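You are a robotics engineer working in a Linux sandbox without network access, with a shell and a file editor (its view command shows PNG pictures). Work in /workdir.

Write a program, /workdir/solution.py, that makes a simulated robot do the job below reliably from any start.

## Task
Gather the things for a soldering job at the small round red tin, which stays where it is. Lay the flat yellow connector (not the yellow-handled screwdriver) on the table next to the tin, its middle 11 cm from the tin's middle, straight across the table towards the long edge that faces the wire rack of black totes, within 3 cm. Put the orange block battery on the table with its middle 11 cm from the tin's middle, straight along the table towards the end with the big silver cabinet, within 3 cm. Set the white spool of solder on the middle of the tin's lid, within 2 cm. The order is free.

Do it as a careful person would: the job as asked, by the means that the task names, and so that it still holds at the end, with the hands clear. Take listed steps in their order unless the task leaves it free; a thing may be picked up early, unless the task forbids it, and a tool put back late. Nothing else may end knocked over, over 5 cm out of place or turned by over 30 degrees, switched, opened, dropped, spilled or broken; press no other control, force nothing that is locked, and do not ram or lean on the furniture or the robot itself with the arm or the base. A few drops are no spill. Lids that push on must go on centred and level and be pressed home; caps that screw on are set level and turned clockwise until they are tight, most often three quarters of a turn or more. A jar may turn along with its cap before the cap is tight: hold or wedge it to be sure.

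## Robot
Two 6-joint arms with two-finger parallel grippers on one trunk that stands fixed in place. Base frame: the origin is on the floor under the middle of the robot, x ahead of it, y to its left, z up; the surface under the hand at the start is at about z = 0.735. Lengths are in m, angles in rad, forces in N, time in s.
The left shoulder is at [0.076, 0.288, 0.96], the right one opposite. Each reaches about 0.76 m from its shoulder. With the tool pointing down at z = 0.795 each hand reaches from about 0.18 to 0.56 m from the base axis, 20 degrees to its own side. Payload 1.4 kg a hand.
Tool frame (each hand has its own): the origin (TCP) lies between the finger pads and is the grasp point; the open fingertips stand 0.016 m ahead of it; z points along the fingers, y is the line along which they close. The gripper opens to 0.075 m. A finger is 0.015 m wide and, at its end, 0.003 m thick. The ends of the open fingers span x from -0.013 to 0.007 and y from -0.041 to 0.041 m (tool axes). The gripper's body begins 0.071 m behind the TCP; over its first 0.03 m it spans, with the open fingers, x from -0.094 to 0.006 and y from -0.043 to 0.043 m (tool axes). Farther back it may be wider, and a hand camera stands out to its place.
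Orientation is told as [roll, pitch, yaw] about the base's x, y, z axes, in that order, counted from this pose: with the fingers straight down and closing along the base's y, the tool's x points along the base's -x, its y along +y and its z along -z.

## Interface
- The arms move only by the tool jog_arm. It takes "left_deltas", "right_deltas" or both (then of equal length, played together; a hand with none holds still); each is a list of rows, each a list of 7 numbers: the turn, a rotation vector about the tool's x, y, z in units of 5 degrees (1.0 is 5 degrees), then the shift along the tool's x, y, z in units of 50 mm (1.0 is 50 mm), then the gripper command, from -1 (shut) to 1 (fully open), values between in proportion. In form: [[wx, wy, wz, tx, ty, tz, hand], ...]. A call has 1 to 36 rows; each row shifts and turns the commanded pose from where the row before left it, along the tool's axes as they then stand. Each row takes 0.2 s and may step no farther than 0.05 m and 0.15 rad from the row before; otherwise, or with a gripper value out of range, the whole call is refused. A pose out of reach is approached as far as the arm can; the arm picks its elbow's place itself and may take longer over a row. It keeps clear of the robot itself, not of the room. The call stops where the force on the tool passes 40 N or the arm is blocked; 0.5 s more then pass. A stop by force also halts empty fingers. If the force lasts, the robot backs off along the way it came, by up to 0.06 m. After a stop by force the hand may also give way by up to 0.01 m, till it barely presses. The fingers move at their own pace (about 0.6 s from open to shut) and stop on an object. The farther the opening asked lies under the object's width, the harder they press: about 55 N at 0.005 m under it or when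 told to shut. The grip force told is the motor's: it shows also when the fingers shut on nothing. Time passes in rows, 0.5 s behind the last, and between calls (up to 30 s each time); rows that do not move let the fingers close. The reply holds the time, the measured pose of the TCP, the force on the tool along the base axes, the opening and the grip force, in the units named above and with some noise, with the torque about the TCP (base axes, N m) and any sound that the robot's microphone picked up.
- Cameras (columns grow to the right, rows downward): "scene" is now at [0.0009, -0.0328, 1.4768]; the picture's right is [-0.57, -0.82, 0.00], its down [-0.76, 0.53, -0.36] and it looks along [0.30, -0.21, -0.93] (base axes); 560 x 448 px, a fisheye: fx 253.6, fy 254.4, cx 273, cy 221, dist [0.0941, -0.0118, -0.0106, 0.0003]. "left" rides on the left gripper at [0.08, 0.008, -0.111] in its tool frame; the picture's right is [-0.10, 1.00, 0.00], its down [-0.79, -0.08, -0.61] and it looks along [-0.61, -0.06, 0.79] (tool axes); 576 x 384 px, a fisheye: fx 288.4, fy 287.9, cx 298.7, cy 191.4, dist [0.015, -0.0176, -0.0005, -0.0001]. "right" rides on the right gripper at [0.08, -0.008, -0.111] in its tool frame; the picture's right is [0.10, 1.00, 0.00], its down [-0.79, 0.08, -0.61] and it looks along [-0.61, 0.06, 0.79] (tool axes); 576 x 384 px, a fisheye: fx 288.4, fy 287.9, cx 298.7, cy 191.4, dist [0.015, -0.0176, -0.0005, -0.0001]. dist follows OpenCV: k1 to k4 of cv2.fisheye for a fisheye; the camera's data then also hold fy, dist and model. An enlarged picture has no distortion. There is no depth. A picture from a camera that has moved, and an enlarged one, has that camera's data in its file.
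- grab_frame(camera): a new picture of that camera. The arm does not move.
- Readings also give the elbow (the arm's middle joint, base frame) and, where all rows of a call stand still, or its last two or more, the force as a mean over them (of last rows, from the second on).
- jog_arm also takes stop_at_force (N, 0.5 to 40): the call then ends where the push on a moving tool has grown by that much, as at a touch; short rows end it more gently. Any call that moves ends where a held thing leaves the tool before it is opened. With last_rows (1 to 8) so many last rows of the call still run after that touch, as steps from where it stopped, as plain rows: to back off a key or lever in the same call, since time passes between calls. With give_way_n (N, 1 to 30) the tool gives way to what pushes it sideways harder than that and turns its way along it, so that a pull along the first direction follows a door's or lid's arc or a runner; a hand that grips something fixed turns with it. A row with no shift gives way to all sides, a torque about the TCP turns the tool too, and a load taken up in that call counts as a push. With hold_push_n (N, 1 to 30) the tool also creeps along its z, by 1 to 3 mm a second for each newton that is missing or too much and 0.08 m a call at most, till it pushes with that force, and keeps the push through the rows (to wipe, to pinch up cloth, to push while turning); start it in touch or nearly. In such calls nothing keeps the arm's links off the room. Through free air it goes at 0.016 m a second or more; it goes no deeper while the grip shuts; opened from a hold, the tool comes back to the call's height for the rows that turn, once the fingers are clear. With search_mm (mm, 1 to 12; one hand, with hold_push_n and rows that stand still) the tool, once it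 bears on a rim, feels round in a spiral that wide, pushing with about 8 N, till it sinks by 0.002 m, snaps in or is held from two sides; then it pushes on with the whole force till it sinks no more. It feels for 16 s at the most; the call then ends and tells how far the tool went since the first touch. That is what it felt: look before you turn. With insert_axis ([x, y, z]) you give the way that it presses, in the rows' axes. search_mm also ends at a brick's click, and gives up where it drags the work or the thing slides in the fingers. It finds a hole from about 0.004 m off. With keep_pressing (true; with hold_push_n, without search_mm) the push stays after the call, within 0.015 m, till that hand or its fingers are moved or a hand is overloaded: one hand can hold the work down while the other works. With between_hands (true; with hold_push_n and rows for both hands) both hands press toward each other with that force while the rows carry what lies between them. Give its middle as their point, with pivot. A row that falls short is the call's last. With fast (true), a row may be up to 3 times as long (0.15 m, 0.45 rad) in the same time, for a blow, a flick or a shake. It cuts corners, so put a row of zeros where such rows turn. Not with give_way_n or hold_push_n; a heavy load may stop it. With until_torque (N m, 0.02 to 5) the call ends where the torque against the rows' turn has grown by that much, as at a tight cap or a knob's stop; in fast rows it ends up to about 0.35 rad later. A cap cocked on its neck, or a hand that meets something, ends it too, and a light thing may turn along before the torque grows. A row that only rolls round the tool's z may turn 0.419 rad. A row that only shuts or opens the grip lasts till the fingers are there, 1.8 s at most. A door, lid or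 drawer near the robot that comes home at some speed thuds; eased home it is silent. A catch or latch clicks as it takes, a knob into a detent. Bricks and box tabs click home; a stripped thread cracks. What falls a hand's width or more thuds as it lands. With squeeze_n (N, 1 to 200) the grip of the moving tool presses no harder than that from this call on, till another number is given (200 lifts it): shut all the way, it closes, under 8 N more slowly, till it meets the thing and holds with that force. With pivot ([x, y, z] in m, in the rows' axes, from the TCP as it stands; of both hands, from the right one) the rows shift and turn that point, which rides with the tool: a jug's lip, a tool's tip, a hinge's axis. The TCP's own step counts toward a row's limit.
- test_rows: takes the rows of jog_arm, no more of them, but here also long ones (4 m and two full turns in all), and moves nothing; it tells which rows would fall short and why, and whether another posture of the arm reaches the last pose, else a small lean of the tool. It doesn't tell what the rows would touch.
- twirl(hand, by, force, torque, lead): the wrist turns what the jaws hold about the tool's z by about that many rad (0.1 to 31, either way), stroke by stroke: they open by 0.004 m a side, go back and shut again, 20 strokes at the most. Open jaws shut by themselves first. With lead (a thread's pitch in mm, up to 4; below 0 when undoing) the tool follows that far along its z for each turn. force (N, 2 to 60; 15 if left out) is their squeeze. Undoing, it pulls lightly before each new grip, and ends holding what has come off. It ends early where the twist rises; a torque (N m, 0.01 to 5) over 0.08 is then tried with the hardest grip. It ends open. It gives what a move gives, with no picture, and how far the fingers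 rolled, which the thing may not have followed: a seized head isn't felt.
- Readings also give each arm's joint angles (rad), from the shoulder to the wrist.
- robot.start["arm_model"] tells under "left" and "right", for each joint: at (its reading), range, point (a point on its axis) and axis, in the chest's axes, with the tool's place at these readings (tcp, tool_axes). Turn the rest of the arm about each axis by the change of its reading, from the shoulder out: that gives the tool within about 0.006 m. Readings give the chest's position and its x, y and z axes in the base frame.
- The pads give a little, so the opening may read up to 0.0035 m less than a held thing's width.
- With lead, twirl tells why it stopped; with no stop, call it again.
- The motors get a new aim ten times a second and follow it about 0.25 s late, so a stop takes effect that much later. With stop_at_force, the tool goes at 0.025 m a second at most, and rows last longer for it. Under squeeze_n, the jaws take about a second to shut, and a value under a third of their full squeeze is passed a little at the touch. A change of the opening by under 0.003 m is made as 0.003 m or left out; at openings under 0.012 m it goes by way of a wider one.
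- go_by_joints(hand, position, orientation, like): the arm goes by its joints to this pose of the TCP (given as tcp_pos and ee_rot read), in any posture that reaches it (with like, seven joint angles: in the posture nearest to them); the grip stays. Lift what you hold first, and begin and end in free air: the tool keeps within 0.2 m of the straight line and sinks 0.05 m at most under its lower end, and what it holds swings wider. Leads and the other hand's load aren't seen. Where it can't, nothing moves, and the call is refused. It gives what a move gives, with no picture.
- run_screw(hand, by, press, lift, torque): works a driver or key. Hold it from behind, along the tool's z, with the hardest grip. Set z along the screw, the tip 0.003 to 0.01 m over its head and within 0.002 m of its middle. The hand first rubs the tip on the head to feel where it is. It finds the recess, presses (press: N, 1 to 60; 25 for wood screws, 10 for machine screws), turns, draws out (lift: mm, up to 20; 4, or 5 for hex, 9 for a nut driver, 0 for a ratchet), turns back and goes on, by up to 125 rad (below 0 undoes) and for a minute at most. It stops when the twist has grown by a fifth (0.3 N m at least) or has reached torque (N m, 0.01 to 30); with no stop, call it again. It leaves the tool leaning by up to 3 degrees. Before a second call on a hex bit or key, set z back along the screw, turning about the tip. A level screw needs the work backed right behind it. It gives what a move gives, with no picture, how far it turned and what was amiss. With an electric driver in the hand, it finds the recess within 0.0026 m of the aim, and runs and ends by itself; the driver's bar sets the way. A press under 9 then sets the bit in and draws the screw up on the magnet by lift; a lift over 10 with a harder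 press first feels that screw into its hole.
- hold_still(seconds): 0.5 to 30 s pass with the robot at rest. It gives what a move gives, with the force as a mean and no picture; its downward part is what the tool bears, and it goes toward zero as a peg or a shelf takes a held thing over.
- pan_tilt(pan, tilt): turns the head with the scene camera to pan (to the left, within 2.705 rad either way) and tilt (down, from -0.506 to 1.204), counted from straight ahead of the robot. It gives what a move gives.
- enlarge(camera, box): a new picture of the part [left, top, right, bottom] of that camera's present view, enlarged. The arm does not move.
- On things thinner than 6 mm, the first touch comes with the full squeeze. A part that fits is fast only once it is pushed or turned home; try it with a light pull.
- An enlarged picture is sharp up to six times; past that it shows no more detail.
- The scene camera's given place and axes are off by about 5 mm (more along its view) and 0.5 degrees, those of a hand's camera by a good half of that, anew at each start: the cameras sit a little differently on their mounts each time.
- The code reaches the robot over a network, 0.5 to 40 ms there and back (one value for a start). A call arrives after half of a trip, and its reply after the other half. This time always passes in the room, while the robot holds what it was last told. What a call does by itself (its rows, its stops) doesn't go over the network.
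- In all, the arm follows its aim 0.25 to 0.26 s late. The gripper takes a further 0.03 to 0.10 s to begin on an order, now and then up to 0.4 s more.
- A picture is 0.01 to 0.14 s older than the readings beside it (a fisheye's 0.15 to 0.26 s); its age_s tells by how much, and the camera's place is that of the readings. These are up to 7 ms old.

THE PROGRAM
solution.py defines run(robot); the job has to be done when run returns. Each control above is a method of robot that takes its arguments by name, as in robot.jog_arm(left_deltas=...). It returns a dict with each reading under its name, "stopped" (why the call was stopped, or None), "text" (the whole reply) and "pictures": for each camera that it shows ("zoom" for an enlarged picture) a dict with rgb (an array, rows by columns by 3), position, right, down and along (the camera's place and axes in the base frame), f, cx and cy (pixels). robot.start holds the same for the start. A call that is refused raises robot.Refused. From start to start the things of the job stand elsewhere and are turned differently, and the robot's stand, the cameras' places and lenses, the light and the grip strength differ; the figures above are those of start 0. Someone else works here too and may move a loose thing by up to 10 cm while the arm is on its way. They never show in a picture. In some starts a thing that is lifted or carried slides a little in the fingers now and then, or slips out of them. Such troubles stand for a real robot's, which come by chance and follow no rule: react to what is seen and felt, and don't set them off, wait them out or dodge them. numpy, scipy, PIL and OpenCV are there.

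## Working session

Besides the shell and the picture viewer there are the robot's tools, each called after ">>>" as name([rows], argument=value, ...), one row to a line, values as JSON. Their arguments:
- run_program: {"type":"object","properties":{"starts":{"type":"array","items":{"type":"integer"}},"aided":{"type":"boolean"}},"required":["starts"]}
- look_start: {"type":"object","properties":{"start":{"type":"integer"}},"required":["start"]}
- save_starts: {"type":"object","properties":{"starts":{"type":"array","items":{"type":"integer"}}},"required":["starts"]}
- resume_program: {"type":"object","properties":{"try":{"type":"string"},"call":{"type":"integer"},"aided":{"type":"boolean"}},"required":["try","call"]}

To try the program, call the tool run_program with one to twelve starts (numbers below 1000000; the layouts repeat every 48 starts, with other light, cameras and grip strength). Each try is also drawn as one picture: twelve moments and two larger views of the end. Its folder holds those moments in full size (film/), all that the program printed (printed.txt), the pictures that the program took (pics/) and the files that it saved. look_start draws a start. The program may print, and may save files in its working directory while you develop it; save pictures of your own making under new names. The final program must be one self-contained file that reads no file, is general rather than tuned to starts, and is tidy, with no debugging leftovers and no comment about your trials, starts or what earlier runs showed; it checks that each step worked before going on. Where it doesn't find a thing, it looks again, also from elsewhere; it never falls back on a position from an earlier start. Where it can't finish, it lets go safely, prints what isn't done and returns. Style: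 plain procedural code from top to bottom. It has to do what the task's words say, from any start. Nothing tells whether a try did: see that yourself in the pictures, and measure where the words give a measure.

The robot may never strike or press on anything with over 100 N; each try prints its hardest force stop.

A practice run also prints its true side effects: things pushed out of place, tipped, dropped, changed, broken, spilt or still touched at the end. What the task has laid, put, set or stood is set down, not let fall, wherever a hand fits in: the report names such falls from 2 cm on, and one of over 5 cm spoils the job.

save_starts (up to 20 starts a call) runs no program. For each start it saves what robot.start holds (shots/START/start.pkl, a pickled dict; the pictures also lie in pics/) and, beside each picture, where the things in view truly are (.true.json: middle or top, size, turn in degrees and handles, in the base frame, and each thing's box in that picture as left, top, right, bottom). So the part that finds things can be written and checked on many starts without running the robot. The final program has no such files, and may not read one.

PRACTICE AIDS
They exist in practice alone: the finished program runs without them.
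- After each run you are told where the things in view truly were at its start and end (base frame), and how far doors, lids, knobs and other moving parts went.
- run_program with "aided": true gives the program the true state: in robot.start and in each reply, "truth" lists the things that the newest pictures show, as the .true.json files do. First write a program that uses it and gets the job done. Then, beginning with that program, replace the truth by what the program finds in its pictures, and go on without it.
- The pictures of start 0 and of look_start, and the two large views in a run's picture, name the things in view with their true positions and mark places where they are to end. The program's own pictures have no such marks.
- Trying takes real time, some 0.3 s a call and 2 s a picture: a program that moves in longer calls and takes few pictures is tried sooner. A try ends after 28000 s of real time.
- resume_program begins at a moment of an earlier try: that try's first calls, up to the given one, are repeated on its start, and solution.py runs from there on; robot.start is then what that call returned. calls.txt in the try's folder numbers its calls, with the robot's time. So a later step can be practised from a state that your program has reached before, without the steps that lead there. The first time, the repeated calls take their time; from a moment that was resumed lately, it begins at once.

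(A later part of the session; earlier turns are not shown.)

```bash
cd /workdir && cat src/d_survey.py src/e_plan.py
```

```text
# ------------------------------------------------------- finding the things

HEAD_TILT = 0.85
STEREO_PAN = 1.2
VOXEL, GRID, TALLEST = 0.005, 260, 0.27


def head_view(cell, pan, tilt=HEAD_TILT):
    cell.readings = cell.robot.pan_tilt(pan=float(np.clip(pan, -2.7, 2.7)), tilt=tilt)
    return cell.robot.grab_frame(camera="scene")["pictures"]["scene"]


def hand_camera(cell, hand):
    """The hand's camera as it truly stands now, with its picture from the start."""
    (first, first_axes), (position, axes) = read_pose(cell, hand, cell.robot.start), true_pose(cell, hand)
    return moved_camera(cell.robot.start["pictures"][hand], position - first, axes @ first_axes.T, first)


def truly_placed(cell, name, picture):
    if name == "scene":
        return picture
    return moved_camera(picture, *cell.error[name], read_pose(cell, name)[0])


def enlarged(cell, name, camera, point, radius):
    """A new picture of what lies within a radius of a point."""
    size = np.array(camera["rgb"].shape[1::-1])
    half = np.clip(camera["f"] * radius / length(point - camera["position"]), 46, 150)
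    middle = np.clip(to_pixels(camera, point), half, size - half)
    box = [int(edge) for edge in (*(middle - half), *(middle + half))]
    return truly_placed(cell, name, cell.robot.enlarge(camera=name, box=box)["pictures"]["zoom"])


def behind_plate(camera):
    middle, size = PLATE
    return silhouette(camera, [middle + size * np.array(list(product(*[np.linspace(-0.5, 0.5, 30)] * 2, [0.5])))])


def behind_arms(cell, camera):
    parts = [corners(size) + middle for middle, size in BODY[1:]]
    for hand in SIDE:
        pose = true_pose(cell, hand)
        fingers = [carried(pose, finger_points(grip_width(cell, hand), side)) for side in (1, -1)]
        if length(camera["position"] - pose[0]) < 0.16:
            rail = carried(pose, corners([0.1, 0.09, 0.01]) + [-0.044, 0, -0.073])
            parts += fingers + [rail]
        else:
            links = np.r_[[SHOULDER[hand]], pose_for(hand, joints_at(cell, hand, pose))[2]]
            ball = block([0.08] * 3, 0.04)
            parts += [np.r_[start + ball, end + ball] for start, end in zip(links, links[1:])]
            parts.append(np.concatenate(fingers + [carried(pose, hand_points(hand))]))
    return grown(silhouette(camera, parts), int(0.014 * camera["f"]))


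def behind_robot(cell, camera):
    """Mask of the pixels that the robot may cover."""
    return behind_arms(cell, camera) | grown(behind_plate(camera), int(0.014 * camera["f"]))


def behind_others(cell, camera, kind, place):
    """Mask of the pixels where the plate, another thing or the clutter may hide this place."""
    eye = camera["position"]
    parts = [part for thing in cell.things.values() for part in shape_of(thing)
             if thing.kind != kind and length(thing.middle - eye) < length(place - eye)]
    if cell.clutter:
        tops = cell.clutter.tops
        tops = tops[(apart(tops, eye) < apart(place, eye) - 0.02) & (apart(tops, place) < 0.2)]
        parts += [corners([VOXEL, VOXEL, top[2] - TABLE]) + top - (top[2] - TABLE) / 2 * UP for top in tops]
    return snapped(camera, behind_plate(camera)) | grown(silhouette(camera, parts), int(0.003 * camera["f"]))


def hints(cell, view, kind):
    """Places within reach where a view shows a patch of the thing's colour, the likeliest first."""
    top = top_view([view], np.array([0.3, 0.0, TABLE]), 0.0, 0.0025, 800)
    reachable = np.minimum(*(apart(top["spots"], place) for place in SHOULDER.values())) < 0.9
    free = top["seen"] & reachable & ~grown(behind_robot(cell, top), -3)
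    expected = np.prod(np.sort(SIZE[kind])[1:]) / 0.0025 ** 2
    masks = colour_masks(top["rgb"] * free[..., None], kind)
    likeness, found, places = np.mean(masks, axis=0), [], []
    for mask in masks:
        for patch in patches(grown(grown(mask, -1), 1), 0.06 * expected):
            standing_out = likeness[patch].mean() - likeness[grown(patch, 6) & ~grown(patch, 2)].mean()
            found.append((0.15 * abs(np.log(patch.sum() / expected)) - standing_out, tuple(middle_pixel(patch))))
    for _, pixel in sorted(found):
        place = at_height(top["position"], to_rays(top, pixel), TABLE + 0.02)
        if all(apart(place, other) > 0.04 for other in places):
            places.append(place)
    return places[:12]


def find(cell, name, view, kind):
    """Look for a thing in a view, first where it was last. Tells whether it was found."""
    if kind == "tin" and "spool" in cell.things and cell.things["spool"].middle[2] > TABLE + SIZE["tin"][2]:
        return True  # The spool rests on it and hides it.
    last = [cell.things[kind].middle] if kind in cell.things else []
    best, best_score = None, 0.58
    for place in last + hints(cell, view, kind):
        if best_score > 0.8 or not in_view(view, place):
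            continue
        close = enlarged(cell, name, view, place, 0.1)
        hidden = behind_arms(cell, close) | behind_others(cell, close, kind, place)
        for outline in outlines(close, kind, place, 0.08, hidden):
            fits = [resting_fit(outline, kind, TABLE)]
            if kind == "spool" and "tin" in cell.things:
                score, thing = resting_fit(outline, kind, TABLE + SIZE["tin"][2])
                if thing and apart(thing.middle, cell.things["tin"].middle) < 0.035:
                    fits.append((score, thing))
            for score, thing in fits:
                if score > best_score:
                    best, best_score = thing, score
    say('find', name, kind, best and describe(cell, best), round(best_score, 2), level=1 if best else 0)  #dev
    if best:
        cell.things[kind] = best
    return best is not None


def survey(cell, kinds):
    """Find these things with the head from several sides, then with the hands. Tells which are missing."""
    missing = list(kinds)
    for pan in cell.home_pan, -0.8, 0.8:
        if missing:
            view = head_view(cell, pan)
            missing = [kind for kind in missing if not find(cell, "scene", view, kind)]
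    for hand, turn in product(SIDE, (-1.2, 1.2)):
        if missing:
            bearing = -SIDE[hand] * INWARD
            pose = SHOULDER[hand] + 0.26 * level(bearing) + 0.02 * UP, tool_axes(bearing + turn, 0.0)
            travel(cell, hand, way_in(cell, hand, pose))
            view = cell.robot.grab_frame(camera=hand)["pictures"][hand]
            missing = [kind for kind in missing if not find(cell, hand, view, kind)]
            park(cell, hand)
    for kind in missing:
        cell.things.pop(kind, None)
    return missing


# ----------------------------------------------- the table and its clutter

def bare_table(top, free, tin):
    """Mask of the pixels of a top view that show the bare table: its colour, and no edges."""
    pixel = (top["position"][2] - TABLE) / top["f"]
    shades = cv2.GaussianBlur(np.log(top["rgb"] + np.float32(8)), (0, 0), 1.2)
    shades -= np.median(shades[free & (apart(top["spots"], tin.middle) < 0.25)], axis=0)
    light = shades.mean(-1)
    like = free & (np.abs(shades - light[..., None]).max(-1) < 0.09) & (light > -0.55) & (light < 0.7)
    like &= ndimage.gaussian_gradient_magnitude(light, 1.0) < 0.03
    inner = grown(like, -int(0.007 / pixel))
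    return like & grown(np.any(patches(inner, (0.12 / pixel) ** 2), axis=0), int(0.008 / pixel))


def across_table(cell):
    """The bearing square to the table's long edges, one way or the other."""
    tin = cell.things["tin"]
    top = top_view([head_view(cell, bearing_of(tin.middle))], tin.middle, 0.0, 0.003, 600)
    free = top["seen"] & ~behind_robot(cell, top)
    whole = ndimage.binary_fill_holes(bare_table(top, free, tin))
    edge = top["spots"][whole & ~grown(whole, -1) & grown(free, -4)]
    bearings = np.arange(720) * np.pi / 720
    lines = ((edge - tin.middle) @ level(bearings).T / 0.002 + 1000).astype(int)
    votes = [np.convolve(np.bincount(line), [1, 2, 2, 1]).max() for line in lines.T]
    show('edge', top["rgb"], whole & ~grown(whole, -1) & grown(free, -4), ~free)  #dev
    return bearings[np.argmax(votes)]


def find_rack(cell):
    """The way across the table toward the rack: the side with the totes' yellow lids."""
    across = across_table(cell)
    for tilt in 0.45, 0.15:
        lids = []
        for bearing in across, across - np.pi:
            view = head_view(cell, bearing, tilt)
            hue, strength, value = hue_strength_value(view["rgb"])
            yellow = (hue > 45) & (hue < 70) & (strength > 0.5) & (value > 0.3)
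            lids.append((yellow & (pixel_rays(view) @ level(bearing) > 0.75)).sum())
        say('rack', np.round(across / DEGREE, 1), lids)  #dev
        if max(lids) > 100 + 3 * min(lids):
            return level(across - np.pi * np.argmax(lids))
    raise Setback("the rack of totes was not found")


def aligned(top, other, bare):
    """The other top view's picture, laid onto this one by the grain of the bare table."""
    grains = []
    for rgb in top["rgb"], other["rgb"]:
        light = np.log(rgb.mean(-1, dtype=np.float32) + 20)
        grains.append(np.clip(cv2.GaussianBlur(light, (0, 0), 1.5) - cv2.GaussianBlur(light, (0, 0), 7), -0.02, 0.02))
    likeness = cv2.matchTemplate(np.pad(grains[1] * bare, 20), grains[0] * bare, cv2.TM_CCORR)
    shift = np.array(cv2.minMaxLoc(likeness)[3]) - 20
    warp = np.c_[np.eye(2), shift].astype(np.float32)
    stop = cv2.TERM_CRITERIA_COUNT | cv2.TERM_CRITERIA_EPS, 30, 1e-4
    try:
        warp = cv2.findTransformECC(*grains, warp.copy(), cv2.MOTION_AFFINE, stop, bare.astype(np.uint8), 1)[1]
    except cv2.error:
        print("The two views of the table are matched by a shift only.")
    say('warp', shift, warp.ravel(), level=1)  #dev
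    return cv2.warpAffine(other["rgb"], warp, bare.shape[::-1], flags=cv2.INTER_CUBIC | cv2.WARP_INVERSE_MAP)


def stereo_heights(top, other, bare):
    """For each pixel of a top view, how high over the table the two views put it."""
    pair = [cv2.GaussianBlur(np.clip((np.log(rgb + np.float32(20)) - 3) * 95, 0, 255), (0, 0), 0.7).astype(np.uint8)
            for rgb in (top["rgb"], aligned(top, other, bare))]
    matcher = cv2.StereoSGBM_create(minDisparity=-4, numDisparities=32, blockSize=5, P1=200, P2=2400,
                                    mode=cv2.STEREO_SGBM_MODE_HH)
    depth = top["position"][2] - TABLE
    slip = cv2.medianBlur(np.maximum(matcher.compute(*pair), 0).astype(np.float32), 5) / 16 * depth / top["f"]
    return depth * slip / (apart(top["position"], other["position"]) + slip)


def column_heights(top, feet, mask):
    """How tall a column on each foot could be without leaving a mask of the top view."""
    heights, standing = np.zeros(feet.shape[:2]), np.ones(feet.shape[:2], bool)
    for height in np.arange(0.002, TALLEST, 0.003):
        pixels = to_pixels(top, feet + height * UP).round().astype(int).clip(0, len(mask) - 1)
        standing &= mask[pixels[..., 1], pixels[..., 0]]
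        heights[standing] = height
    return heights


def clutter_heights(cell, feet, top, other):
    """The clutter's height on each foot of a grid.

    Small things are measured by stereo. Large ones are too plain for that,
    and are taken to be as tall as they could be.
    """
    eye = top["position"]
    free = top["seen"] & other["seen"] & ~behind_robot(cell, top)
    bare = bare_table(top, free, cell.things["tin"])
    own = grown(silhouette(top, [part for thing in cell.things.values() for part in shape_of(thing)]), 7)
    if "connector" in cell.things:
        grey = hue_strength_value(top["rgb"])[1] < 0.25
        own &= ~(grey & grown(silhouette(top, shape_of(cell.things["connector"])), -2))

    edges = np.percentile(top["spots"][bare] @ cell.toward_rack, [0.1, 99.9])

    def on_table(points):
        return np.abs(points @ cell.toward_rack - edges.mean()) < np.ptp(edges) / 2 - 0.015

    small = grown(~bare, -3) & free & ~own & on_table(top["spots"])
    rise = stereo_heights(top, other, grown(bare, -8))[small]
    points = eye + (top["spots"][small] - eye) * (1 - rise[:, None] / (eye[2] - TABLE))
    index = tuple(((points - feet[0, 0]) / VOXEL).round().astype(int)[:, :2].clip(0, GRID - 1).T)
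    heights, support = np.zeros((2, GRID, GRID))
    np.maximum.at(heights, index, rise)
    np.add.at(support, index, 1)
    heights = np.minimum(heights * (support > 5), column_heights(top, feet, grown(~bare, 1)))
    heights = ndimage.median_filter(ndimage.grey_closing(heights, 3), 3)

    large = grown(grown(~bare & ~own, -45), 45)
    in_sight = (column_heights(top, feet, free) > 0) & on_table(feet)
    heights = np.maximum(heights, ndimage.grey_opening(column_heights(top, feet, large) * in_sight, 5))
    heights[heights < 0.008] = 0
    for thing in cell.things.values():
        heights[thing_distance(feet + (thing.middle[2] - TABLE) * UP, thing) < 0.006] = 0
    show('bare', top["rgb"], small, ~free)  #dev
    return heights


def map_clutter(cell):
    """Measure what else stands on the table, and how far each point above the table is from it."""
    tin = cell.things["tin"].middle
    middle = np.mean([thing.middle for thing in cell.things.values()], axis=0)
    ahead = bearing_of(tin)
    tiles = [middle + 0.24 * level(ahead + (quarter + 0.5) * np.pi / 2) for quarter in range(4)]
    views = []
    for pan in cell.home_pan + np.copysign(STEREO_PAN, ahead - cell.home_pan), cell.home_pan:
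        view = head_view(cell, pan)
        views.insert(0, [view] + [enlarged(cell, "scene", view, tile, 0.23) for tile in tiles])
    baseline = bearing_of(views[1][0]["position"] - views[0][0]["position"])
    offsets = (np.stack(np.indices((GRID, GRID)), -1) - GRID / 2) * VOXEL
    feet = np.dstack([tin[:2] + offsets, np.full((GRID, GRID), TABLE)])
    heights = clutter_heights(cell, feet, *(top_view(group, tin, baseline, 0.001, 1300) for group in views))
    solid = (np.arange(0, TALLEST + 0.05, VOXEL) < heights[..., None] + VOXEL / 2) & (heights[..., None] > 0)
    cell.clutter = SimpleNamespace(corner=feet[0, 0], tops=(feet + heights[..., None] * UP)[heights > 0],
                                   distance=ndimage.distance_transform_edt(~solid, VOXEL).astype(np.float32))
    show_heights(heights)  #dev


# ----------------------------------------------------------------- planning
#
# A "hold" is a thing as it lies in the tool frame. Costs grow from 0 where
# there is ample room to infinity where there is too little.

PAD = np.array([-0.004, 0.0, 0.007])
FAR_LOOK, NEAR_LOOK = 0.13, 0.06
CARRY_HEIGHTS = 0.06, 0.09, 0.12, 0.16

# The ways each thing may be left, and what they cost.
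ENDS = {"connector": [(np.eye(3), 0), (turned("x", np.pi), 0)],
        "spool": [(np.eye(3), 0), (turned("x", np.pi), 0)],
        "battery": [(np.eye(3), 0)] + [(turned("y", np.pi / 2) @ turned("z", face * np.pi / 2), 10) for face in range(4)]}


def shortfall(value, least, ample):
    return np.where(value < least, np.inf, (np.maximum(ample - value, 0) / (ample - least)) ** 2)


def hold_of(thing, pose):
    position, axes = pose
    return new_thing(thing.kind, np.einsum("...i,...ij->...j", thing.middle - position, axes),
                     np.swapaxes(axes, -1, -2) @ thing.axes)


def held_thing(hold, pose):
    position, axes = pose
    return new_thing(hold.kind, position + axes @ hold.middle, axes @ hold.axes)


def pose_on(thing, hold):
    """The TCP pose that has this hold on a thing."""
    axes = thing.axes @ hold.axes.T
    return thing.middle - axes @ hold.middle, axes


def gaps(cell, points, without, body=True):
    """How near each set of points comes to the clutter, the other things and the robot's body."""
    index = np.moveaxis((points - cell.clutter.corner) / VOXEL, -1, 0)
    found = [ndimage.map_coordinates(cell.clutter.distance, index, order=1, mode="nearest") - VOXEL / 2]
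    found += [thing_distance(points, thing) for thing in cell.things.values() if thing.kind not in without]
    found += [box_distance(points, middle, np.eye(3), size) - 0.008 for middle, size in BODY if body]
    return np.min(found, axis=(0, -1))


def reach_cost(cell, hand, pose):
    joints, spare = joints_for(hand, *as_read(cell, hand, pose))
    margin = np.minimum(joints - LOWEST, HIGHEST - joints).min(-1)
    twisted = (joints[..., 5] - np.pi / 2) ** 2 + joints[..., 6] ** 2
    return shortfall(spare, 0.0018, 0.04) + shortfall(margin, 0.03, 0.2) + 0.15 * twisted


def table_cost(hand, pose):
    position, axes = pose
    body, tips = ((axes[..., 2, :] @ points.T).min(-1) + position[..., 2] - TABLE
                  for points in (hand_points(hand), both_fingers(0.045)))
    return 3 * shortfall(body, 0.003, 0.025) + 0.5 * shortfall(tips, 0.0, 0.007)


def room_cost(cell, hand, pose, opening, kind, doubt=0.0):
    """For how near the hand and the arm, give or take a doubt, come to anything but the thing of this kind."""
    links = pose_for(hand, joints_at(cell, hand, pose))[2]
    body, fingers = (gaps(cell, carried(pose, points), [kind]) - doubt
                     for points in (hand_points(hand), both_fingers(opening)))
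    return (4 * shortfall(body, 0.002, 0.03) + 3 * shortfall(fingers, 0.002, 0.02)
            + 4 * shortfall(np.minimum(body, fingers), 0.002, 0.01)
            + 2 * shortfall(gaps(cell, links, [kind], body=False) - doubt, 0.035, 0.065))


def column_cost(cell, hand, pose, opening, kind, backs=()):
    """For the room at these poses, above them, and drawn back from them; the hand is surer of its place lower down."""
    stations = [(raised(cell, hand, pose, rise), 0) for rise in (0, 0.025, 0.055, 0.11)]
    stations += [(backed(cell, hand, pose, back), 0.3 * max(back - NEAR_LOOK, 0)) for back in backs]
    reached = np.isfinite([reach_cost(cell, hand, station) for station, _ in stations]).all(0)
    room = np.max([room_cost(cell, hand, station, opening, kind, doubt) for station, doubt in stations], 0)
    return np.where(reached, room, np.inf)


def turning_cost(axes, other):
    """From 0 to 1 as two orientations differ."""
    return np.sqrt(np.maximum(3 - (axes * other).sum((-1, -2)), 0)) / 2


def grips_for(thing):
    """TCP poses and openings that grip a thing, and what each costs for being askew or off the middle."""
    if thing.kind in ROUND and upright(thing):
        faces = np.arange(36) * np.pi / 18
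    else:
        lines = [axis for axis in thing.axes.T if abs(axis[2]) < 0.5 and extent(thing, axis) < 0.06]
        faces = [bearing_of(line) + turn for line in lines for turn in (np.pi / 2, -np.pi / 2)]
    skews, banks, slides, margins = {
        "connector": (range(-24, 25, 8), range(-20, 21, 10), np.linspace(-0.9, 0.9, 13), [0.028, 0.017]),
        "battery": ([-10, 0, 10], [0], [-0.4, 0, 0.4], [0.03, 0.018]),
        "spool": ([0], [0], [0], [0.03])}[thing.kind]
    rises = [0.002, 0.005, 0.008] + [0.012] * int(extent(thing, UP) > 0.03)
    face, skew, bank, tilt, slide, rise, margin = np.array(list(product(
        faces, skews, banks, range(-48, 63, 3), slides, rises, margins))).T
    axes = tool_axes(face + skew * DEGREE, tilt * DEGREE, bank * DEGREE)
    pad = thing.middle + (slide * extent(thing, level(face)) / 2)[:, None] * level(face) + rise[:, None] * UP
    width = extent(thing, level(face + np.pi / 2))
    cost = ((skew / 22) ** 2 + (bank / 16) ** 2 + ((tilt - 15) / 80) ** 2 + 0.8 * slide ** 2 + 3 * slide ** 8
            + (rise / 0.015) ** 2 + 3 * width)
    return (pad - axes @ PAD, axes), np.minimum(width + margin, WIDEST), cost


def placings(cell, hand, hold, spot, count, leans):
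    """TCP poses that set held things down on a spot, turned many ways, and their costs for reach and table."""
    ends, costs, lean = zip(*[(turned("z", 2 * np.pi * yaw / count) @ rest, cost + (lean / 7) ** 2, lean)
                              for rest, cost in ENDS[hold.kind] for yaw in range(count) for lean in leans])
    middle, own = hold.middle[..., None, :], hold.axes[..., None, :, :]
    axes = np.array(ends) @ np.swapaxes(own, -1, -2) @ turned("y", np.array(lean) * DEGREE)
    height = extent(new_thing(hold.kind, spot, axes @ own), UP)
    pose = spot + height[..., None] / 2 * UP - (axes @ middle[..., None])[..., 0], axes
    return pose, costs + reach_cost(cell, hand, pose) + table_cost(hand, pose)


def best_placing(cell, hand, hold, spot, opening, start):
    """The best TCP pose to set a held thing down on a spot, coming from a pose, and its cost."""
    leans = [0, -4, 4, -8, 8, -14, 14] if hold.kind == "connector" else [0, -3, 3]
    pose, cost = placings(cell, hand, hold, spot, 36, leans)
    cost = cost + turning_cost(pose[1], start[1])
    best = np.argsort(cost)[:100]
    pose, cost = picked(pose, best), cost[best]
    beside = [hold.kind] + ["tin"] * int(spot[2] > TABLE)
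    cost = cost + column_cost(cell, hand, pose, opening, hold.kind)
    cost = cost + 3 * shortfall(gaps(cell, carried(pose, surface(hold)), beside), 0.002, 0.02)
    return picked(pose, cost.argmin()), cost.min()


def best_carry(cell, hand, hold, start, end):
    """The poses over the start and the end between which a thing is best carried, and the cost."""
    options = []
    for height in CARRY_HEIGHTS:
        bottoms = [carried(pose, surface(hold))[:, 2].min() for pose in (start, end)]
        over = [raised(cell, hand, pose, max(TABLE + height - bottom, least))
                for pose, bottom, least in zip((start, end), bottoms, (0, 0.045))]
        path = joint_path(hand, *(joints_for(hand, *pose)[0] for pose in over))
        load = carried(path, surface(hold))
        cost = (room_cost(cell, hand, path, extent(hold, np.eye(3)[1]), hold.kind, 0.004) + table_cost(hand, path)
                + 4 * shortfall(np.minimum(gaps(cell, load, [hold.kind]), load[..., 2].min(-1) - TABLE), 0.008, 0.04))
        options.append((over, cost.max() + 6 * height))
    return min(options, key=lambda option: option[1])


def best_grips(cell, hand, thing, spot, facing):
    """The most promising grips of a hand for moving a thing to a spot: their cost, pose and opening."""
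    pose, opening, cost = grips_for(thing)
    cost = cost + reach_cost(cell, hand, pose) + table_cost(hand, pose)
    if facing is not None:
        cost = cost + 2 * turning_cost(pose[1], facing)
    for failed in cell.failed:
        if failed.hand == hand and failed.hold.kind == thing.kind:
            cost = cost + 0.7 * (turning_cost(pose[1], failed.grip[1]) < 0.15)

    keep = np.argsort(cost)[:np.clip(np.isfinite(cost).sum(), 1, 8000)]
    pose, opening, cost = picked(pose, keep), opening[keep], cost[keep]
    cost = cost + shortfall(thing_distance(carried(pose, both_fingers(opening)), thing).min(-1), 0.004, 0.014)
    onward = placings(cell, hand, hold_of(thing, pose), spot, 12, [0])[1].min(-1)

    keep = np.argsort(cost + onward + room_cost(cell, hand, pose, opening, thing.kind))[:600]
    pose, opening, cost, onward = picked(pose, keep), opening[keep], cost[keep], onward[keep]
    cost = cost + column_cost(cell, hand, pose, opening, thing.kind, np.linspace(0.02, FAR_LOOK, 6))
    return [(cost[i], picked(pose, i), opening[i]) for i in np.argsort(cost + onward)[np.arange(15) ** 2 % len(cost)]
            if np.isfinite(cost[i] + onward[i])]


def best_plan(cell, thing, spot, hands, facing=None):
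    """The best way to move a thing to a spot, or None. With facing, grips near those tool axes are preferred."""
    best = None
    for hand in hands:
        for cost, pose, opening in best_grips(cell, hand, thing, spot, facing):
            if best and cost > best.cost:
                continue
            hold = hold_of(thing, pose)
            end, placing_cost = best_placing(cell, hand, hold, spot, opening, pose)
            path = joint_path(hand, *way_in(cell, hand, backed(cell, hand, pose, FAR_LOOK)))
            cost = cost + placing_cost + room_cost(cell, hand, path, WIDEST, None, 0.02).max()
            if cost < (best.cost if best else np.inf):
                cost = cost + best_carry(cell, hand, hold, pose, end)[1]
            if cost < (best.cost if best else np.inf):
                best = SimpleNamespace(hand=hand, grip=pose, hold=hold, opening=opening, spot=spot, cost=cost)
                best.note = (placing_cost, end)  #dev
    say('plan', thing.kind, best and tell_plan(cell, thing, best))  #dev
    return best
```

```bash
cd /workdir && cat src/b_vision.py src/z_dev.py build.py nt.sh res.py
```

```text
# ------------------------------------------------------------------ pictures

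def to_pixels(camera, points):
    offset = np.asarray(points, float) - camera["position"]
    x, y, z = offset @ camera["right"], offset @ camera["down"], offset @ camera["along"]
    if camera.get("model") == "fisheye":
        radius = np.hypot(x, y) + 1e-12
        angle = np.minimum(np.arctan2(radius, z), 1.5)
        scale = angle * np.polyval([*camera["dist"][::-1], 1], angle ** 2) / radius
    else:
        scale = 1 / np.maximum(z, 1e-3)
    return np.stack([camera["cx"] + camera["f"] * x * scale,
                     camera["cy"] + camera.get("fy", camera["f"]) * y * scale], -1)


def to_rays(camera, pixels):
    pixels = np.asarray(pixels, float)
    x = (pixels[..., 0] - camera["cx"]) / camera["f"]
    y = (pixels[..., 1] - camera["cy"]) / camera.get("fy", camera["f"])
    z = np.ones_like(x)
    if camera.get("model") == "fisheye":
        radius = angle = np.hypot(x, y) + 1e-12
        for _ in range(10):
            angle = radius / np.polyval([*camera["dist"][::-1], 1], angle ** 2)
        x, y, z = x * np.sin(angle) / radius, y * np.sin(angle) / radius, np.cos(angle)
    rays = np.stack([x, y, z], -1) @ np.array([camera["right"], camera["down"], camera["along"]])
    return rays / np.linalg.norm(rays, axis=-1, keepdims=True)


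def at_height(eye, rays, height):
    """Where rays from the eye come down to a height."""
    return eye + rays * (height - eye[2]) / np.minimum(rays[..., 2:], -1e-3)


def in_view(camera, points, border=2):
    pixels = to_pixels(camera, points)
    ahead = (points - camera["position"]) @ camera["along"]
    inside = (pixels >= border) & (pixels < np.array(camera["rgb"].shape[1::-1]) - border - 1)
    return inside.all(-1) & (ahead > 0.5 * length(points - camera["position"]))


def pixel_rays(camera):
    return to_rays(camera, np.stack(np.indices(camera["rgb"].shape[:2])[::-1], -1))


def moved_camera(camera, shift, turn, pivot):
    """The camera turned about a pivot and shifted."""
    axes = {name: turn @ camera[name] for name in ("right", "down", "along")}
    return {**camera, **axes, "position": pivot + shift + turn @ (camera["position"] - pivot)}


def top_view(views, middle, bearing, pixel, count):
    """What a camera in the place of these views would show of the table, looking straight down.

    Later views cover earlier ones. The picture's right lies along the bearing.
    """
    eye, right, down = views[0]["position"], level(bearing), level(bearing - np.pi / 2)
    top = {"position": eye, "right": right, "down": down, "along": -UP, "f": (eye[2] - TABLE) / pixel,
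           "cx": count / 2 - (middle - eye) @ right / pixel, "cy": count / 2 - (middle - eye) @ down / pixel,
           "rgb": np.zeros((count, count, 3), np.uint8), "seen": np.zeros((count, count), bool)}
    top["spots"] = at_height(eye, pixel_rays(top), TABLE)
    for view in views:
        inside = in_view(view, top["spots"])
        pixels = to_pixels(view, top["spots"]).astype(np.float32)
        top["rgb"][inside] = cv2.remap(view["rgb"], pixels, None, cv2.INTER_CUBIC)[inside]
        top["seen"] |= inside
    return top


def grown(mask, pixels):
    """The mask grown by so many pixels, or shrunk if they are negative."""
    if pixels < 0:
        return ~grown(~mask, -pixels)
    return cv2.distanceTransform((~mask).astype(np.uint8), cv2.DIST_L2, 5) <= pixels


def share(mask, region):
    """The part of a region that a mask covers."""
    return (mask & region).sum() / max(region.sum(), 1)


def silhouette(camera, parts):
    """Mask of the pixels of an undistorted picture that these convex parts cover."""
    mask = np.zeros(camera["rgb"].shape[:2], np.uint8)
    for points in parts:
        ahead = points[(points - camera["position"]) @ camera["along"] > 0.01]
        if len(ahead) > 2:
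            cv2.fillConvexPoly(mask, cv2.convexHull(to_pixels(camera, ahead).round().astype(np.int32)), 1)
    return mask > 0


def shape_of(thing):
    return [part @ thing.axes.T + thing.middle for part in PARTS[thing.kind]]


def hue_strength_value(rgb):
    hsv = cv2.cvtColor(cv2.GaussianBlur(rgb.astype(np.float32) / 255, (0, 0), 0.7), cv2.COLOR_RGB2HSV)
    return (hsv[..., 0] + 180) % 360 - 180, hsv[..., 1], hsv[..., 2]


def colour_masks(rgb, kind):
    """Masks of the thing's colour. Glare and shade call for several levels."""
    hue, strength, value = hue_strength_value(rgb)
    if kind == "tin":
        red = (hue > -16) & (hue < 6.5) & (strength > 0.38) & (value > 0.1)
        return [red, red | (hue > -16) & (hue < 9) & (strength > 0.15) & (value > 0.7)]
    if kind == "battery":
        return [(hue >= 6.5) & (hue < 26) & (strength > 0.48) & (value > 0.1)]
    if kind == "connector":
        yellow = (hue > 43) & (hue < 75) & (strength > 0.38) & (value > 0.25)
        return [yellow, yellow | (hue > 52) & (hue < 75) & (strength > 0.1) & (value > 0.75)]
    grey = strength < 0.22
    white = np.percentile(value * grey, 99.5)
    return [grey & (value > part * white) for part in (0.9, 0.8, 0.7, 0.6, 0.5)]


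def with_black_cap(rgb, orange, hidden):
    """Masks of the battery as a whole; from straight above, its cap is all that shows."""
    value = hue_strength_value(rgb)[2]
    darks = [(value < part * np.median(value[~hidden])) & ~hidden for part in (0.4, 0.6) if not hidden.all()]
    return [ndimage.binary_fill_holes(grown(grown(orange | dark, 2), -2)) for dark in darks]


def snapped(camera, mask):
    """The mask grown or shrunk a little, so that it just covers the edge that the picture shows there."""
    if mask.all() or not mask.any():
        return mask
    reach = int(0.03 * camera["f"])
    beyond = (ndimage.distance_transform_edt(~mask) - ndimage.distance_transform_edt(mask)).round()
    steepness = ndimage.gaussian_gradient_magnitude(np.log(camera["rgb"].mean(-1) + 10), 2)
    shifts = np.unique(beyond[np.abs(beyond) < reach])
    return beyond < shifts[np.argmax(ndimage.median(steepness, beyond, shifts))] + 4


def patches(mask, least):
    """The connected patches of a mask that have at least so many pixels, as masks."""
    count, labels, stats, _ = cv2.connectedComponentsWithStats(mask.astype(np.uint8))
    return [labels == i for i in range(1, count) if stats[i, cv2.CC_STAT_AREA] >= least]


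def middle_pixel(patch):
    return np.argwhere(patch).mean(0)[::-1]


def rim_pixels(rgb, patch, holes, hidden):
    """Points on the edge round a patch, without those where a shadow or something else cuts it off."""
    rims = cv2.findContours(patch.astype(np.uint8), cv2.RETR_LIST if holes else cv2.RETR_EXTERNAL,
                            cv2.CHAIN_APPROX_NONE)[0]
    pixels = np.concatenate(rims)[:, 0]
    inner = ((pixels > 3) & (pixels < np.array(patch.shape[::-1]) - 4)).all(1)
    pixels = pixels[inner & ~grown(hidden, 2)[pixels[:, 1], pixels[:, 0]]]
    pixels = pixels[::max(1, len(pixels) // 100)]
    soft = cv2.GaussianBlur(patch.astype(np.float32), (0, 0), 1.5)
    inward = np.stack([cv2.Sobel(soft, -1, 1, 0), cv2.Sobel(soft, -1, 0, 1)], -1)[pixels[:, 1], pixels[:, 0]]
    inward /= np.linalg.norm(inward, axis=1, keepdims=True) + 1e-9
    steps = np.linspace(-3, 3, 13)
    crossing = pixels[:, None] + steps[:, None] * inward[:, None]
    colours = np.array([ndimage.map_coordinates(plane, crossing.T[::-1], float, order=1) for plane in rgb.transpose(2, 0, 1)])
    change = (np.diff(colours, axis=1) ** 2).sum(0) ** 2 + 1e-9
    pixels = pixels + ((steps[1:] - 0.25) @ change / change.sum(0))[:, None] * inward
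    contrast = length((colours[:, -1] - colours[:, 0]).T)
    return pixels[contrast > 8]


def outlines(camera, kind, near, within, hidden):
    """Patches of the thing's colour and of about its size near a place, with their rims as rays."""
    distance = np.linalg.norm(near - camera["position"])
    pixel = distance * ((near - camera["position"]) @ camera["along"] / distance) ** 1.5 / camera["f"]
    size = np.sort(SIZE[kind])
    found, masks = [], [("colour", mask) for mask in colour_masks(camera["rgb"], kind)]
    if kind == "battery":
        masks += [("whole", mask) for mask in with_black_cap(camera["rgb"], masks[0][1], hidden)]
    for shows, mask in masks:
        mask = cv2.morphologyEx(mask.astype(np.uint8), cv2.MORPH_OPEN, np.ones((3, 3), np.uint8))
        for patch in patches(mask, 0.2 * size[0] * size[1] / pixel ** 2):
            close = length(camera["position"] + distance * to_rays(camera, middle_pixel(patch)) - near) < within
            new = all((patch ^ other.patch).sum() > 0.02 * patch.sum() for other in found)
            if close and new and patch.sum() * pixel ** 2 < 3 * size[1] * size[2]:
                rim = to_rays(camera, rim_pixels(camera["rgb"], patch, kind == "spool", hidden))
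                found.append(SimpleNamespace(camera=camera, patch=patch, shows=shows, hidden=hidden, rim=rim))
    return [outline for outline in found if len(outline.rim) > 20]


def edge_outlines(camera, thing, hidden):
    """The sharp edges round where a thing should be, as one outline; they last where a shadow spoils its colour."""
    near = grown(silhouette(camera, shape_of(thing)), 0.08 * camera["f"])
    edges = (cv2.Canny(cv2.GaussianBlur(camera["rgb"], (0, 0), 1.5), 8, 24, L2gradient=True) > 0) & near & ~hidden
    rim = to_rays(camera, np.argwhere(edges)[::6, ::-1])
    return [SimpleNamespace(camera=camera, patch=edges, shows="edges", hidden=hidden, rim=rim)] * (len(rim) > 20)


# --------------------------------------------------- fitting shapes to rims

def rim_gaps(eye, rim, thing):
    """For each outline that the thing shows, how far outside of it each ray passes."""
    ahead = thing.middle - eye
    distance = np.linalg.norm(ahead)
    across = np.cross(ahead, [0.31, 0.83, 0.46])
    view = np.stack([across, np.cross(ahead, across), ahead], 1)
    view /= np.linalg.norm(view, axis=0)
    seen = rim @ view
    seen = distance * seen[:, :2] / seen[:, 2:]
    gaps = []
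    for part in PARTS[thing.kind]:
        points = (part @ thing.axes.T + ahead) @ view
        points = distance * points[:, :2] / np.maximum(points[:, 2:], 1e-3)
        hull = points[cv2.convexHull((1000 * points).astype(np.float32), returnPoints=False)[:, 0]]
        normals = (np.roll(hull, -1, 0) - hull)[:, ::-1] * [1, -1]
        normals /= np.linalg.norm(normals, axis=1, keepdims=True) + 1e-12
        gaps.append((seen @ normals.T - (hull * normals).sum(1)).max(1))
    if thing.kind in ROUND:
        joint, facing = np.minimum(*gaps[:2]), gaps[int(ahead @ thing.axes[:, 2] > 0)]
        gaps = [joint] if thing.kind == "tin" else [joint, facing, gaps[2]]
    return np.array(gaps)


def best_fit(gaps_for, spread, start=None, scales=(0.008, 0.003, 0.001, 0.0005)):
    """The values, expected within their spread of zero, that lay the outlines on the rims.

    gaps_for(values) gives a list of rim_gaps. Rays that fit no outline count less and less.
    """
    spread = np.array(spread, float)
    values = np.zeros(len(spread)) if start is None else np.array(start, float)
    for scale in np.repeat(scales, 4):
        parts = [np.abs(gaps).argmin(0) for gaps in gaps_for(values)]

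        def misses(trial):
            return np.concatenate([gaps[part, np.arange(len(part))] for gaps, part in zip(gaps_for(trial), parts)])

        miss = misses(values)
        slopes = np.array([misses(values + step) - miss for step in 1e-4 * np.eye(len(values))]) / 1e-4
        weighted = slopes * 0.3 * scale ** 2 / (scale ** 2 + 0.5 * miss ** 2) ** 2
        values = values - np.linalg.solve(weighted @ slopes.T + np.diag(spread ** -2),
                                          weighted @ miss + values / spread ** 2)
    return values


def expected_patch(outline, thing):
    """The mask that a thing would give in the place of an outline's patch."""
    camera, parts = outline.camera, shape_of(thing)
    expected = whole = silhouette(camera, parts[:2])
    above = (camera["position"] - thing.middle) @ thing.axes[:, 2]
    if thing.kind == "spool":
        expected = silhouette(camera, [parts[int(above < 0)]]) & ~silhouette(camera, parts[2:])
    elif thing.kind == "battery" and outline.shows == "colour" and above > SIZE["battery"][2] / 2:
        expected = whole & ~silhouette(camera, parts[1:])
    if outline.shows == "edges":
        return (whole & ~grown(whole, -1)) | (expected & ~grown(expected, -1))
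    return expected


def match(outline, thing, strictness=2.0):
    """From 0 to 1: how well a thing explains an outline. The strictness tells how much a missing part counts."""
    covered = share(grown(outline.patch, 3), expected_patch(outline, thing) & ~outline.hidden)
    if outline.shows == "edges":
        return 0.85 * covered ** 2
    fitting = (np.abs(rim_gaps(outline.camera["position"], outline.rim, thing)).min(0) < 0.0012).mean()
    inside = share(grown(silhouette(outline.camera, shape_of(thing)), 2), outline.patch)
    return fitting * inside * covered ** strictness


def likeliest_ray(outline, thing):
    """The ray to the thing's middle if it is moved across the picture to where it best overlaps the patch."""
    weights = np.where(grown(outline.patch, 2), 1, np.where(outline.hidden, 0, -0.5))[::3, ::3]
    overlap = signal.correlate(weights, 1.0 * expected_patch(outline, thing)[::3, ::3], method="fft")
    shift = np.array(np.unravel_index(overlap.argmax(), overlap.shape)) - weights.shape + 1
    return to_rays(outline.camera, to_pixels(outline.camera, thing.middle) + 3 * shift[::-1])


def shifted(thing, values):
    """The thing slid along the table by two values and turned by the third."""
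    return new_thing(thing.kind, thing.middle + [values[0], values[1], 0], turned("z", values[2]) @ thing.axes)


def resting_fit(outline, kind, ground):
    """The thing at rest on a level ground that best explains an outline, and how well it does."""
    eye = outline.camera["position"]
    best = (0.0, None)
    for rest in RESTS[kind]:
        thing = new_thing(kind, np.zeros(3), rest)
        height = ground + extent(thing, UP) / 2
        thing.middle = at_height(eye, to_rays(outline.camera, middle_pixel(outline.patch)), height)
        count = 1 if kind in ROUND and upright(thing) else 4 if upright(thing) else 8
        for angle in np.arange(count) * np.pi / 4:
            first = shifted(thing, [0, 0, angle])
            first.middle = at_height(eye, likeliest_ray(outline, first), height)
            values = best_fit(lambda trial: [rim_gaps(eye, outline.rim, shifted(first, trial))], [0.03, 0.03, 1],
                              scales=(0.004, 0.002, 0.001, 0.0005))
            fitted = shifted(first, values)
            score = match(outline, fitted) - (0 if upright(thing) else 0.12)
            if score > best[0]:
                best = (score, fitted)
        if best[0] > 0.85:
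            break
    return best


# ---- development only
import pickle, time, traceback
np.set_printoptions(precision=1, suppress=True, linewidth=200)
NAME = {'tin': 'flux tin lid', 'spool': 'solder spool', 'battery': 'block battery', 'connector': 'thermocouple connector'}
TRUTH = {}
NOTES = []
VERBOSE = 0
SHOWN = [0]
LOG = []


def say(*a, level=0):
    line = f"[{len(LOG)}] " + ' '.join(str(np.array(x) if isinstance(x, list) and x and isinstance(x[0], float) else x) for x in a)
    NOTES.append(line)
    if level <= VERBOSE - 1:
        print(line)


def describe(cell, thing):
    o = f"{thing.middle * 1000} yaw {bearing_of(thing.axes[:, 0] if upright(thing) else thing.axes[:, 2]) / DEGREE:.0f} {'' if upright(thing) else 'LYING'}"
    t = TRUTH.get(NAME[thing.kind])
    if t:
        o += f" err {(thing.middle - t['centre'])[:2] * 1000} trueyaw {t['yaw']}"
    return o


def show(name, rgb, *masks):
    im = rgb.copy()
    for m, c in zip(masks, [(255, 0, 255), (0, 0, 255), (0, 255, 0)]):
        im[m] = 0.5 * im[m] + 0.5 * np.array(c)
    SHOWN[0] += 1
    cv2.imwrite(f'dbg_{SHOWN[0]:02d}_{name}.jpg', im[..., ::-1])


def show_heights(h):
    im = cv2.applyColorMap(np.clip(h / 0.08 * 255, 0, 255).astype(np.uint8), cv2.COLORMAP_TURBO)[::-1, ::-1, ::-1]
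    show('heights', cv2.resize(im, None, fx=3, fy=3, interpolation=cv2.INTER_NEAREST))


UNITS = np.array([1000] * 3 + [1 / DEGREE] * 3 + [1000, 1000, 1 / DEGREE])
FITS = []


def tell_pose(pose):
    p, R = pose
    head = np.arctan2(-R[0, 1], R[1, 1]); z = turned('z', -head) @ R[:, 2]
    return f"{p * 1000} head {head / DEGREE:.0f} tilt {np.arctan2(z[0], np.hypot(z[1], z[2])) / DEGREE:.0f} bank {np.arcsin(R[2, 1]) / DEGREE:.0f}"


def tell_plan(cell, thing, plan):
    pose = pose_on(thing, plan.hold); h = plan.hand
    g = [gaps(cell, carried(pose, pts), [thing.kind]) for pts in (hand_points(h), both_fingers(plan.opening))]
    low = carried(pose, hand_points(h))[:, 2].min() - TABLE
    pad = (pose[0] + pose[1] @ PAD - thing.middle) @ thing.axes
    return (f"{h} cost {plan.cost:.1f} (place {plan.note[0]:.1f}) {tell_pose(pose)} pad {pad * 1000} open {plan.opening * 1000:.0f} gaps {np.array(g + [low]) * 1000}"
            f" spare {joints_for(h, *as_read(cell, h, pose))[1] * 1000:.0f} -> {tell_pose(plan.note[1])}")


def true_height(thing):
    t = TRUTH.get(NAME[thing.kind])
    return f"dz {(thing.middle[2] - t['centre'][2]) * 1000:.1f} tilt {np.arccos(min(1, abs(thing.axes[2, 2]))) / DEGREE:.0f} truetilt {t.get('tilt')}" if t else ''


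def draw_fit(sights):
    for ol, th in sights:
        sc = match(ol, th); key = (len(LOG), th.kind)
        if FITS and FITS[-1][0] == key:
            if FITS[-1][1] >= sc:
                continue
            FITS.pop()
        im = ol.camera['rgb'].copy(); im[ol.hidden] = im[ol.hidden] * .7 + np.array([0, 0, 70])
        for part in shape_of(th):
            cv2.polylines(im, [cv2.convexHull(to_pixels(ol.camera, part).round().astype(np.int32))], True, (255, 0, 255), 1)
        for p in to_pixels(ol.camera, ol.camera['position'] + ol.rim):
            cv2.circle(im, tuple(map(int, p.round())), 2, (0, 255, 0), -1)
        im = cv2.resize(im, (320, 320), interpolation=cv2.INTER_AREA)
        cv2.putText(im, f'{len(LOG)} {sc:.2f}', (5, 20), 0, .6, (255, 255, 0), 2)
        FITS.append((key, sc, im))


SIGHTS = []


def keep_sight(camera, thing, hidden, within, pose):
    c = {k: v for k, v in camera.items() if k != 'rgb'}
    SIGHTS.append((len(LOG), c, cv2.imencode('.png', camera['rgb'])[1], vars(thing).copy(), np.packbits(hidden), within, pose, dict(TRUTH)))


def save_fits():
    pickle.dump(SIGHTS, open('sights.pkl', 'wb'))
    if FITS:
        o = np.zeros((320 * ((len(FITS) + 5) // 6), 320 * 6, 3), np.uint8)
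        for k, f in enumerate(FITS):
            o[k // 6 * 320:k // 6 * 320 + 320, k % 6 * 320:k % 6 * 320 + 320] = f[2]
        cv2.imwrite('fits.jpg', o[..., ::-1])


class Log:
    def __init__(s, robot):
        s.r = robot; s.start = robot.start; s.Refused = robot.Refused
        s.keep('start', {}, robot.start)

    def keep(s, n, k, r):
        for t in r.get('truth', []) or []:
            TRUTH[t['name']] = t
        r = dict(r); r['pictures'] = {c: {a: b for a, b in p.items() if a != 'rgb'} for c, p in (r.get('pictures') or {}).items()}
        LOG.append((n, k, r))

    def __getattr__(s, n):
        f = getattr(s.r, n)

        def g(**k):
            r = f(**k); s.keep(n, k, r)
            return r
        return g


plain_run = globals().get('run')


def run(robot):
    try:
        plain_run(Log(robot))
    except Exception:
        NOTES.append(traceback.format_exc()); print(traceback.format_exc()[-900:])
    finally:
        save_fits()
        pickle.dump(LOG, open('log.pkl', 'wb'))
        open('notes.txt', 'w').write('\n'.join(NOTES) + '\n')
import glob,sys,re
mode=sys.argv[1] if len(sys.argv)>1 else 'dev'
src=''.join(open(f).read() for f in sorted(glob.glob('/workdir/src/[a-y]_*.py')))
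if mode=='final':
    src=''.join(l for l in src.splitlines(True) if not l.rstrip().endswith('#dev'))
else:
    for f in sys.argv[2:]: src+='\n\n'+open(f).read()
    src+=open('/workdir/src/z_dev.py').read()
compile(src,'solution.py','exec')
open('/workdir/solution.py','w').write(src); print(len(src.splitlines()),'lines')
#!/bin/bash
# brief notes of a run
grep -v "   ease\|   down\|park lead\|warp\|  error\|  off \|saw tin 0 \|find scene.* \(1.0\|0.9[0-9]*\)$\|  hold " runs/$1/notes.txt | cut -c1-200
# python res.py RUNPREFIX : errors from the last truths and setbacks
import pickle,sys,glob,numpy as np,re
for d in sorted(glob.glob('runs/'+sys.argv[1]+'*')):
    notes=open(d+'/notes.txt').read().splitlines()
    print(d, len(notes), '|', '; '.join(l[:70] for l in notes if re.search('SETBACK|STOP|Traceback|unseen.*in sight',l)))
```

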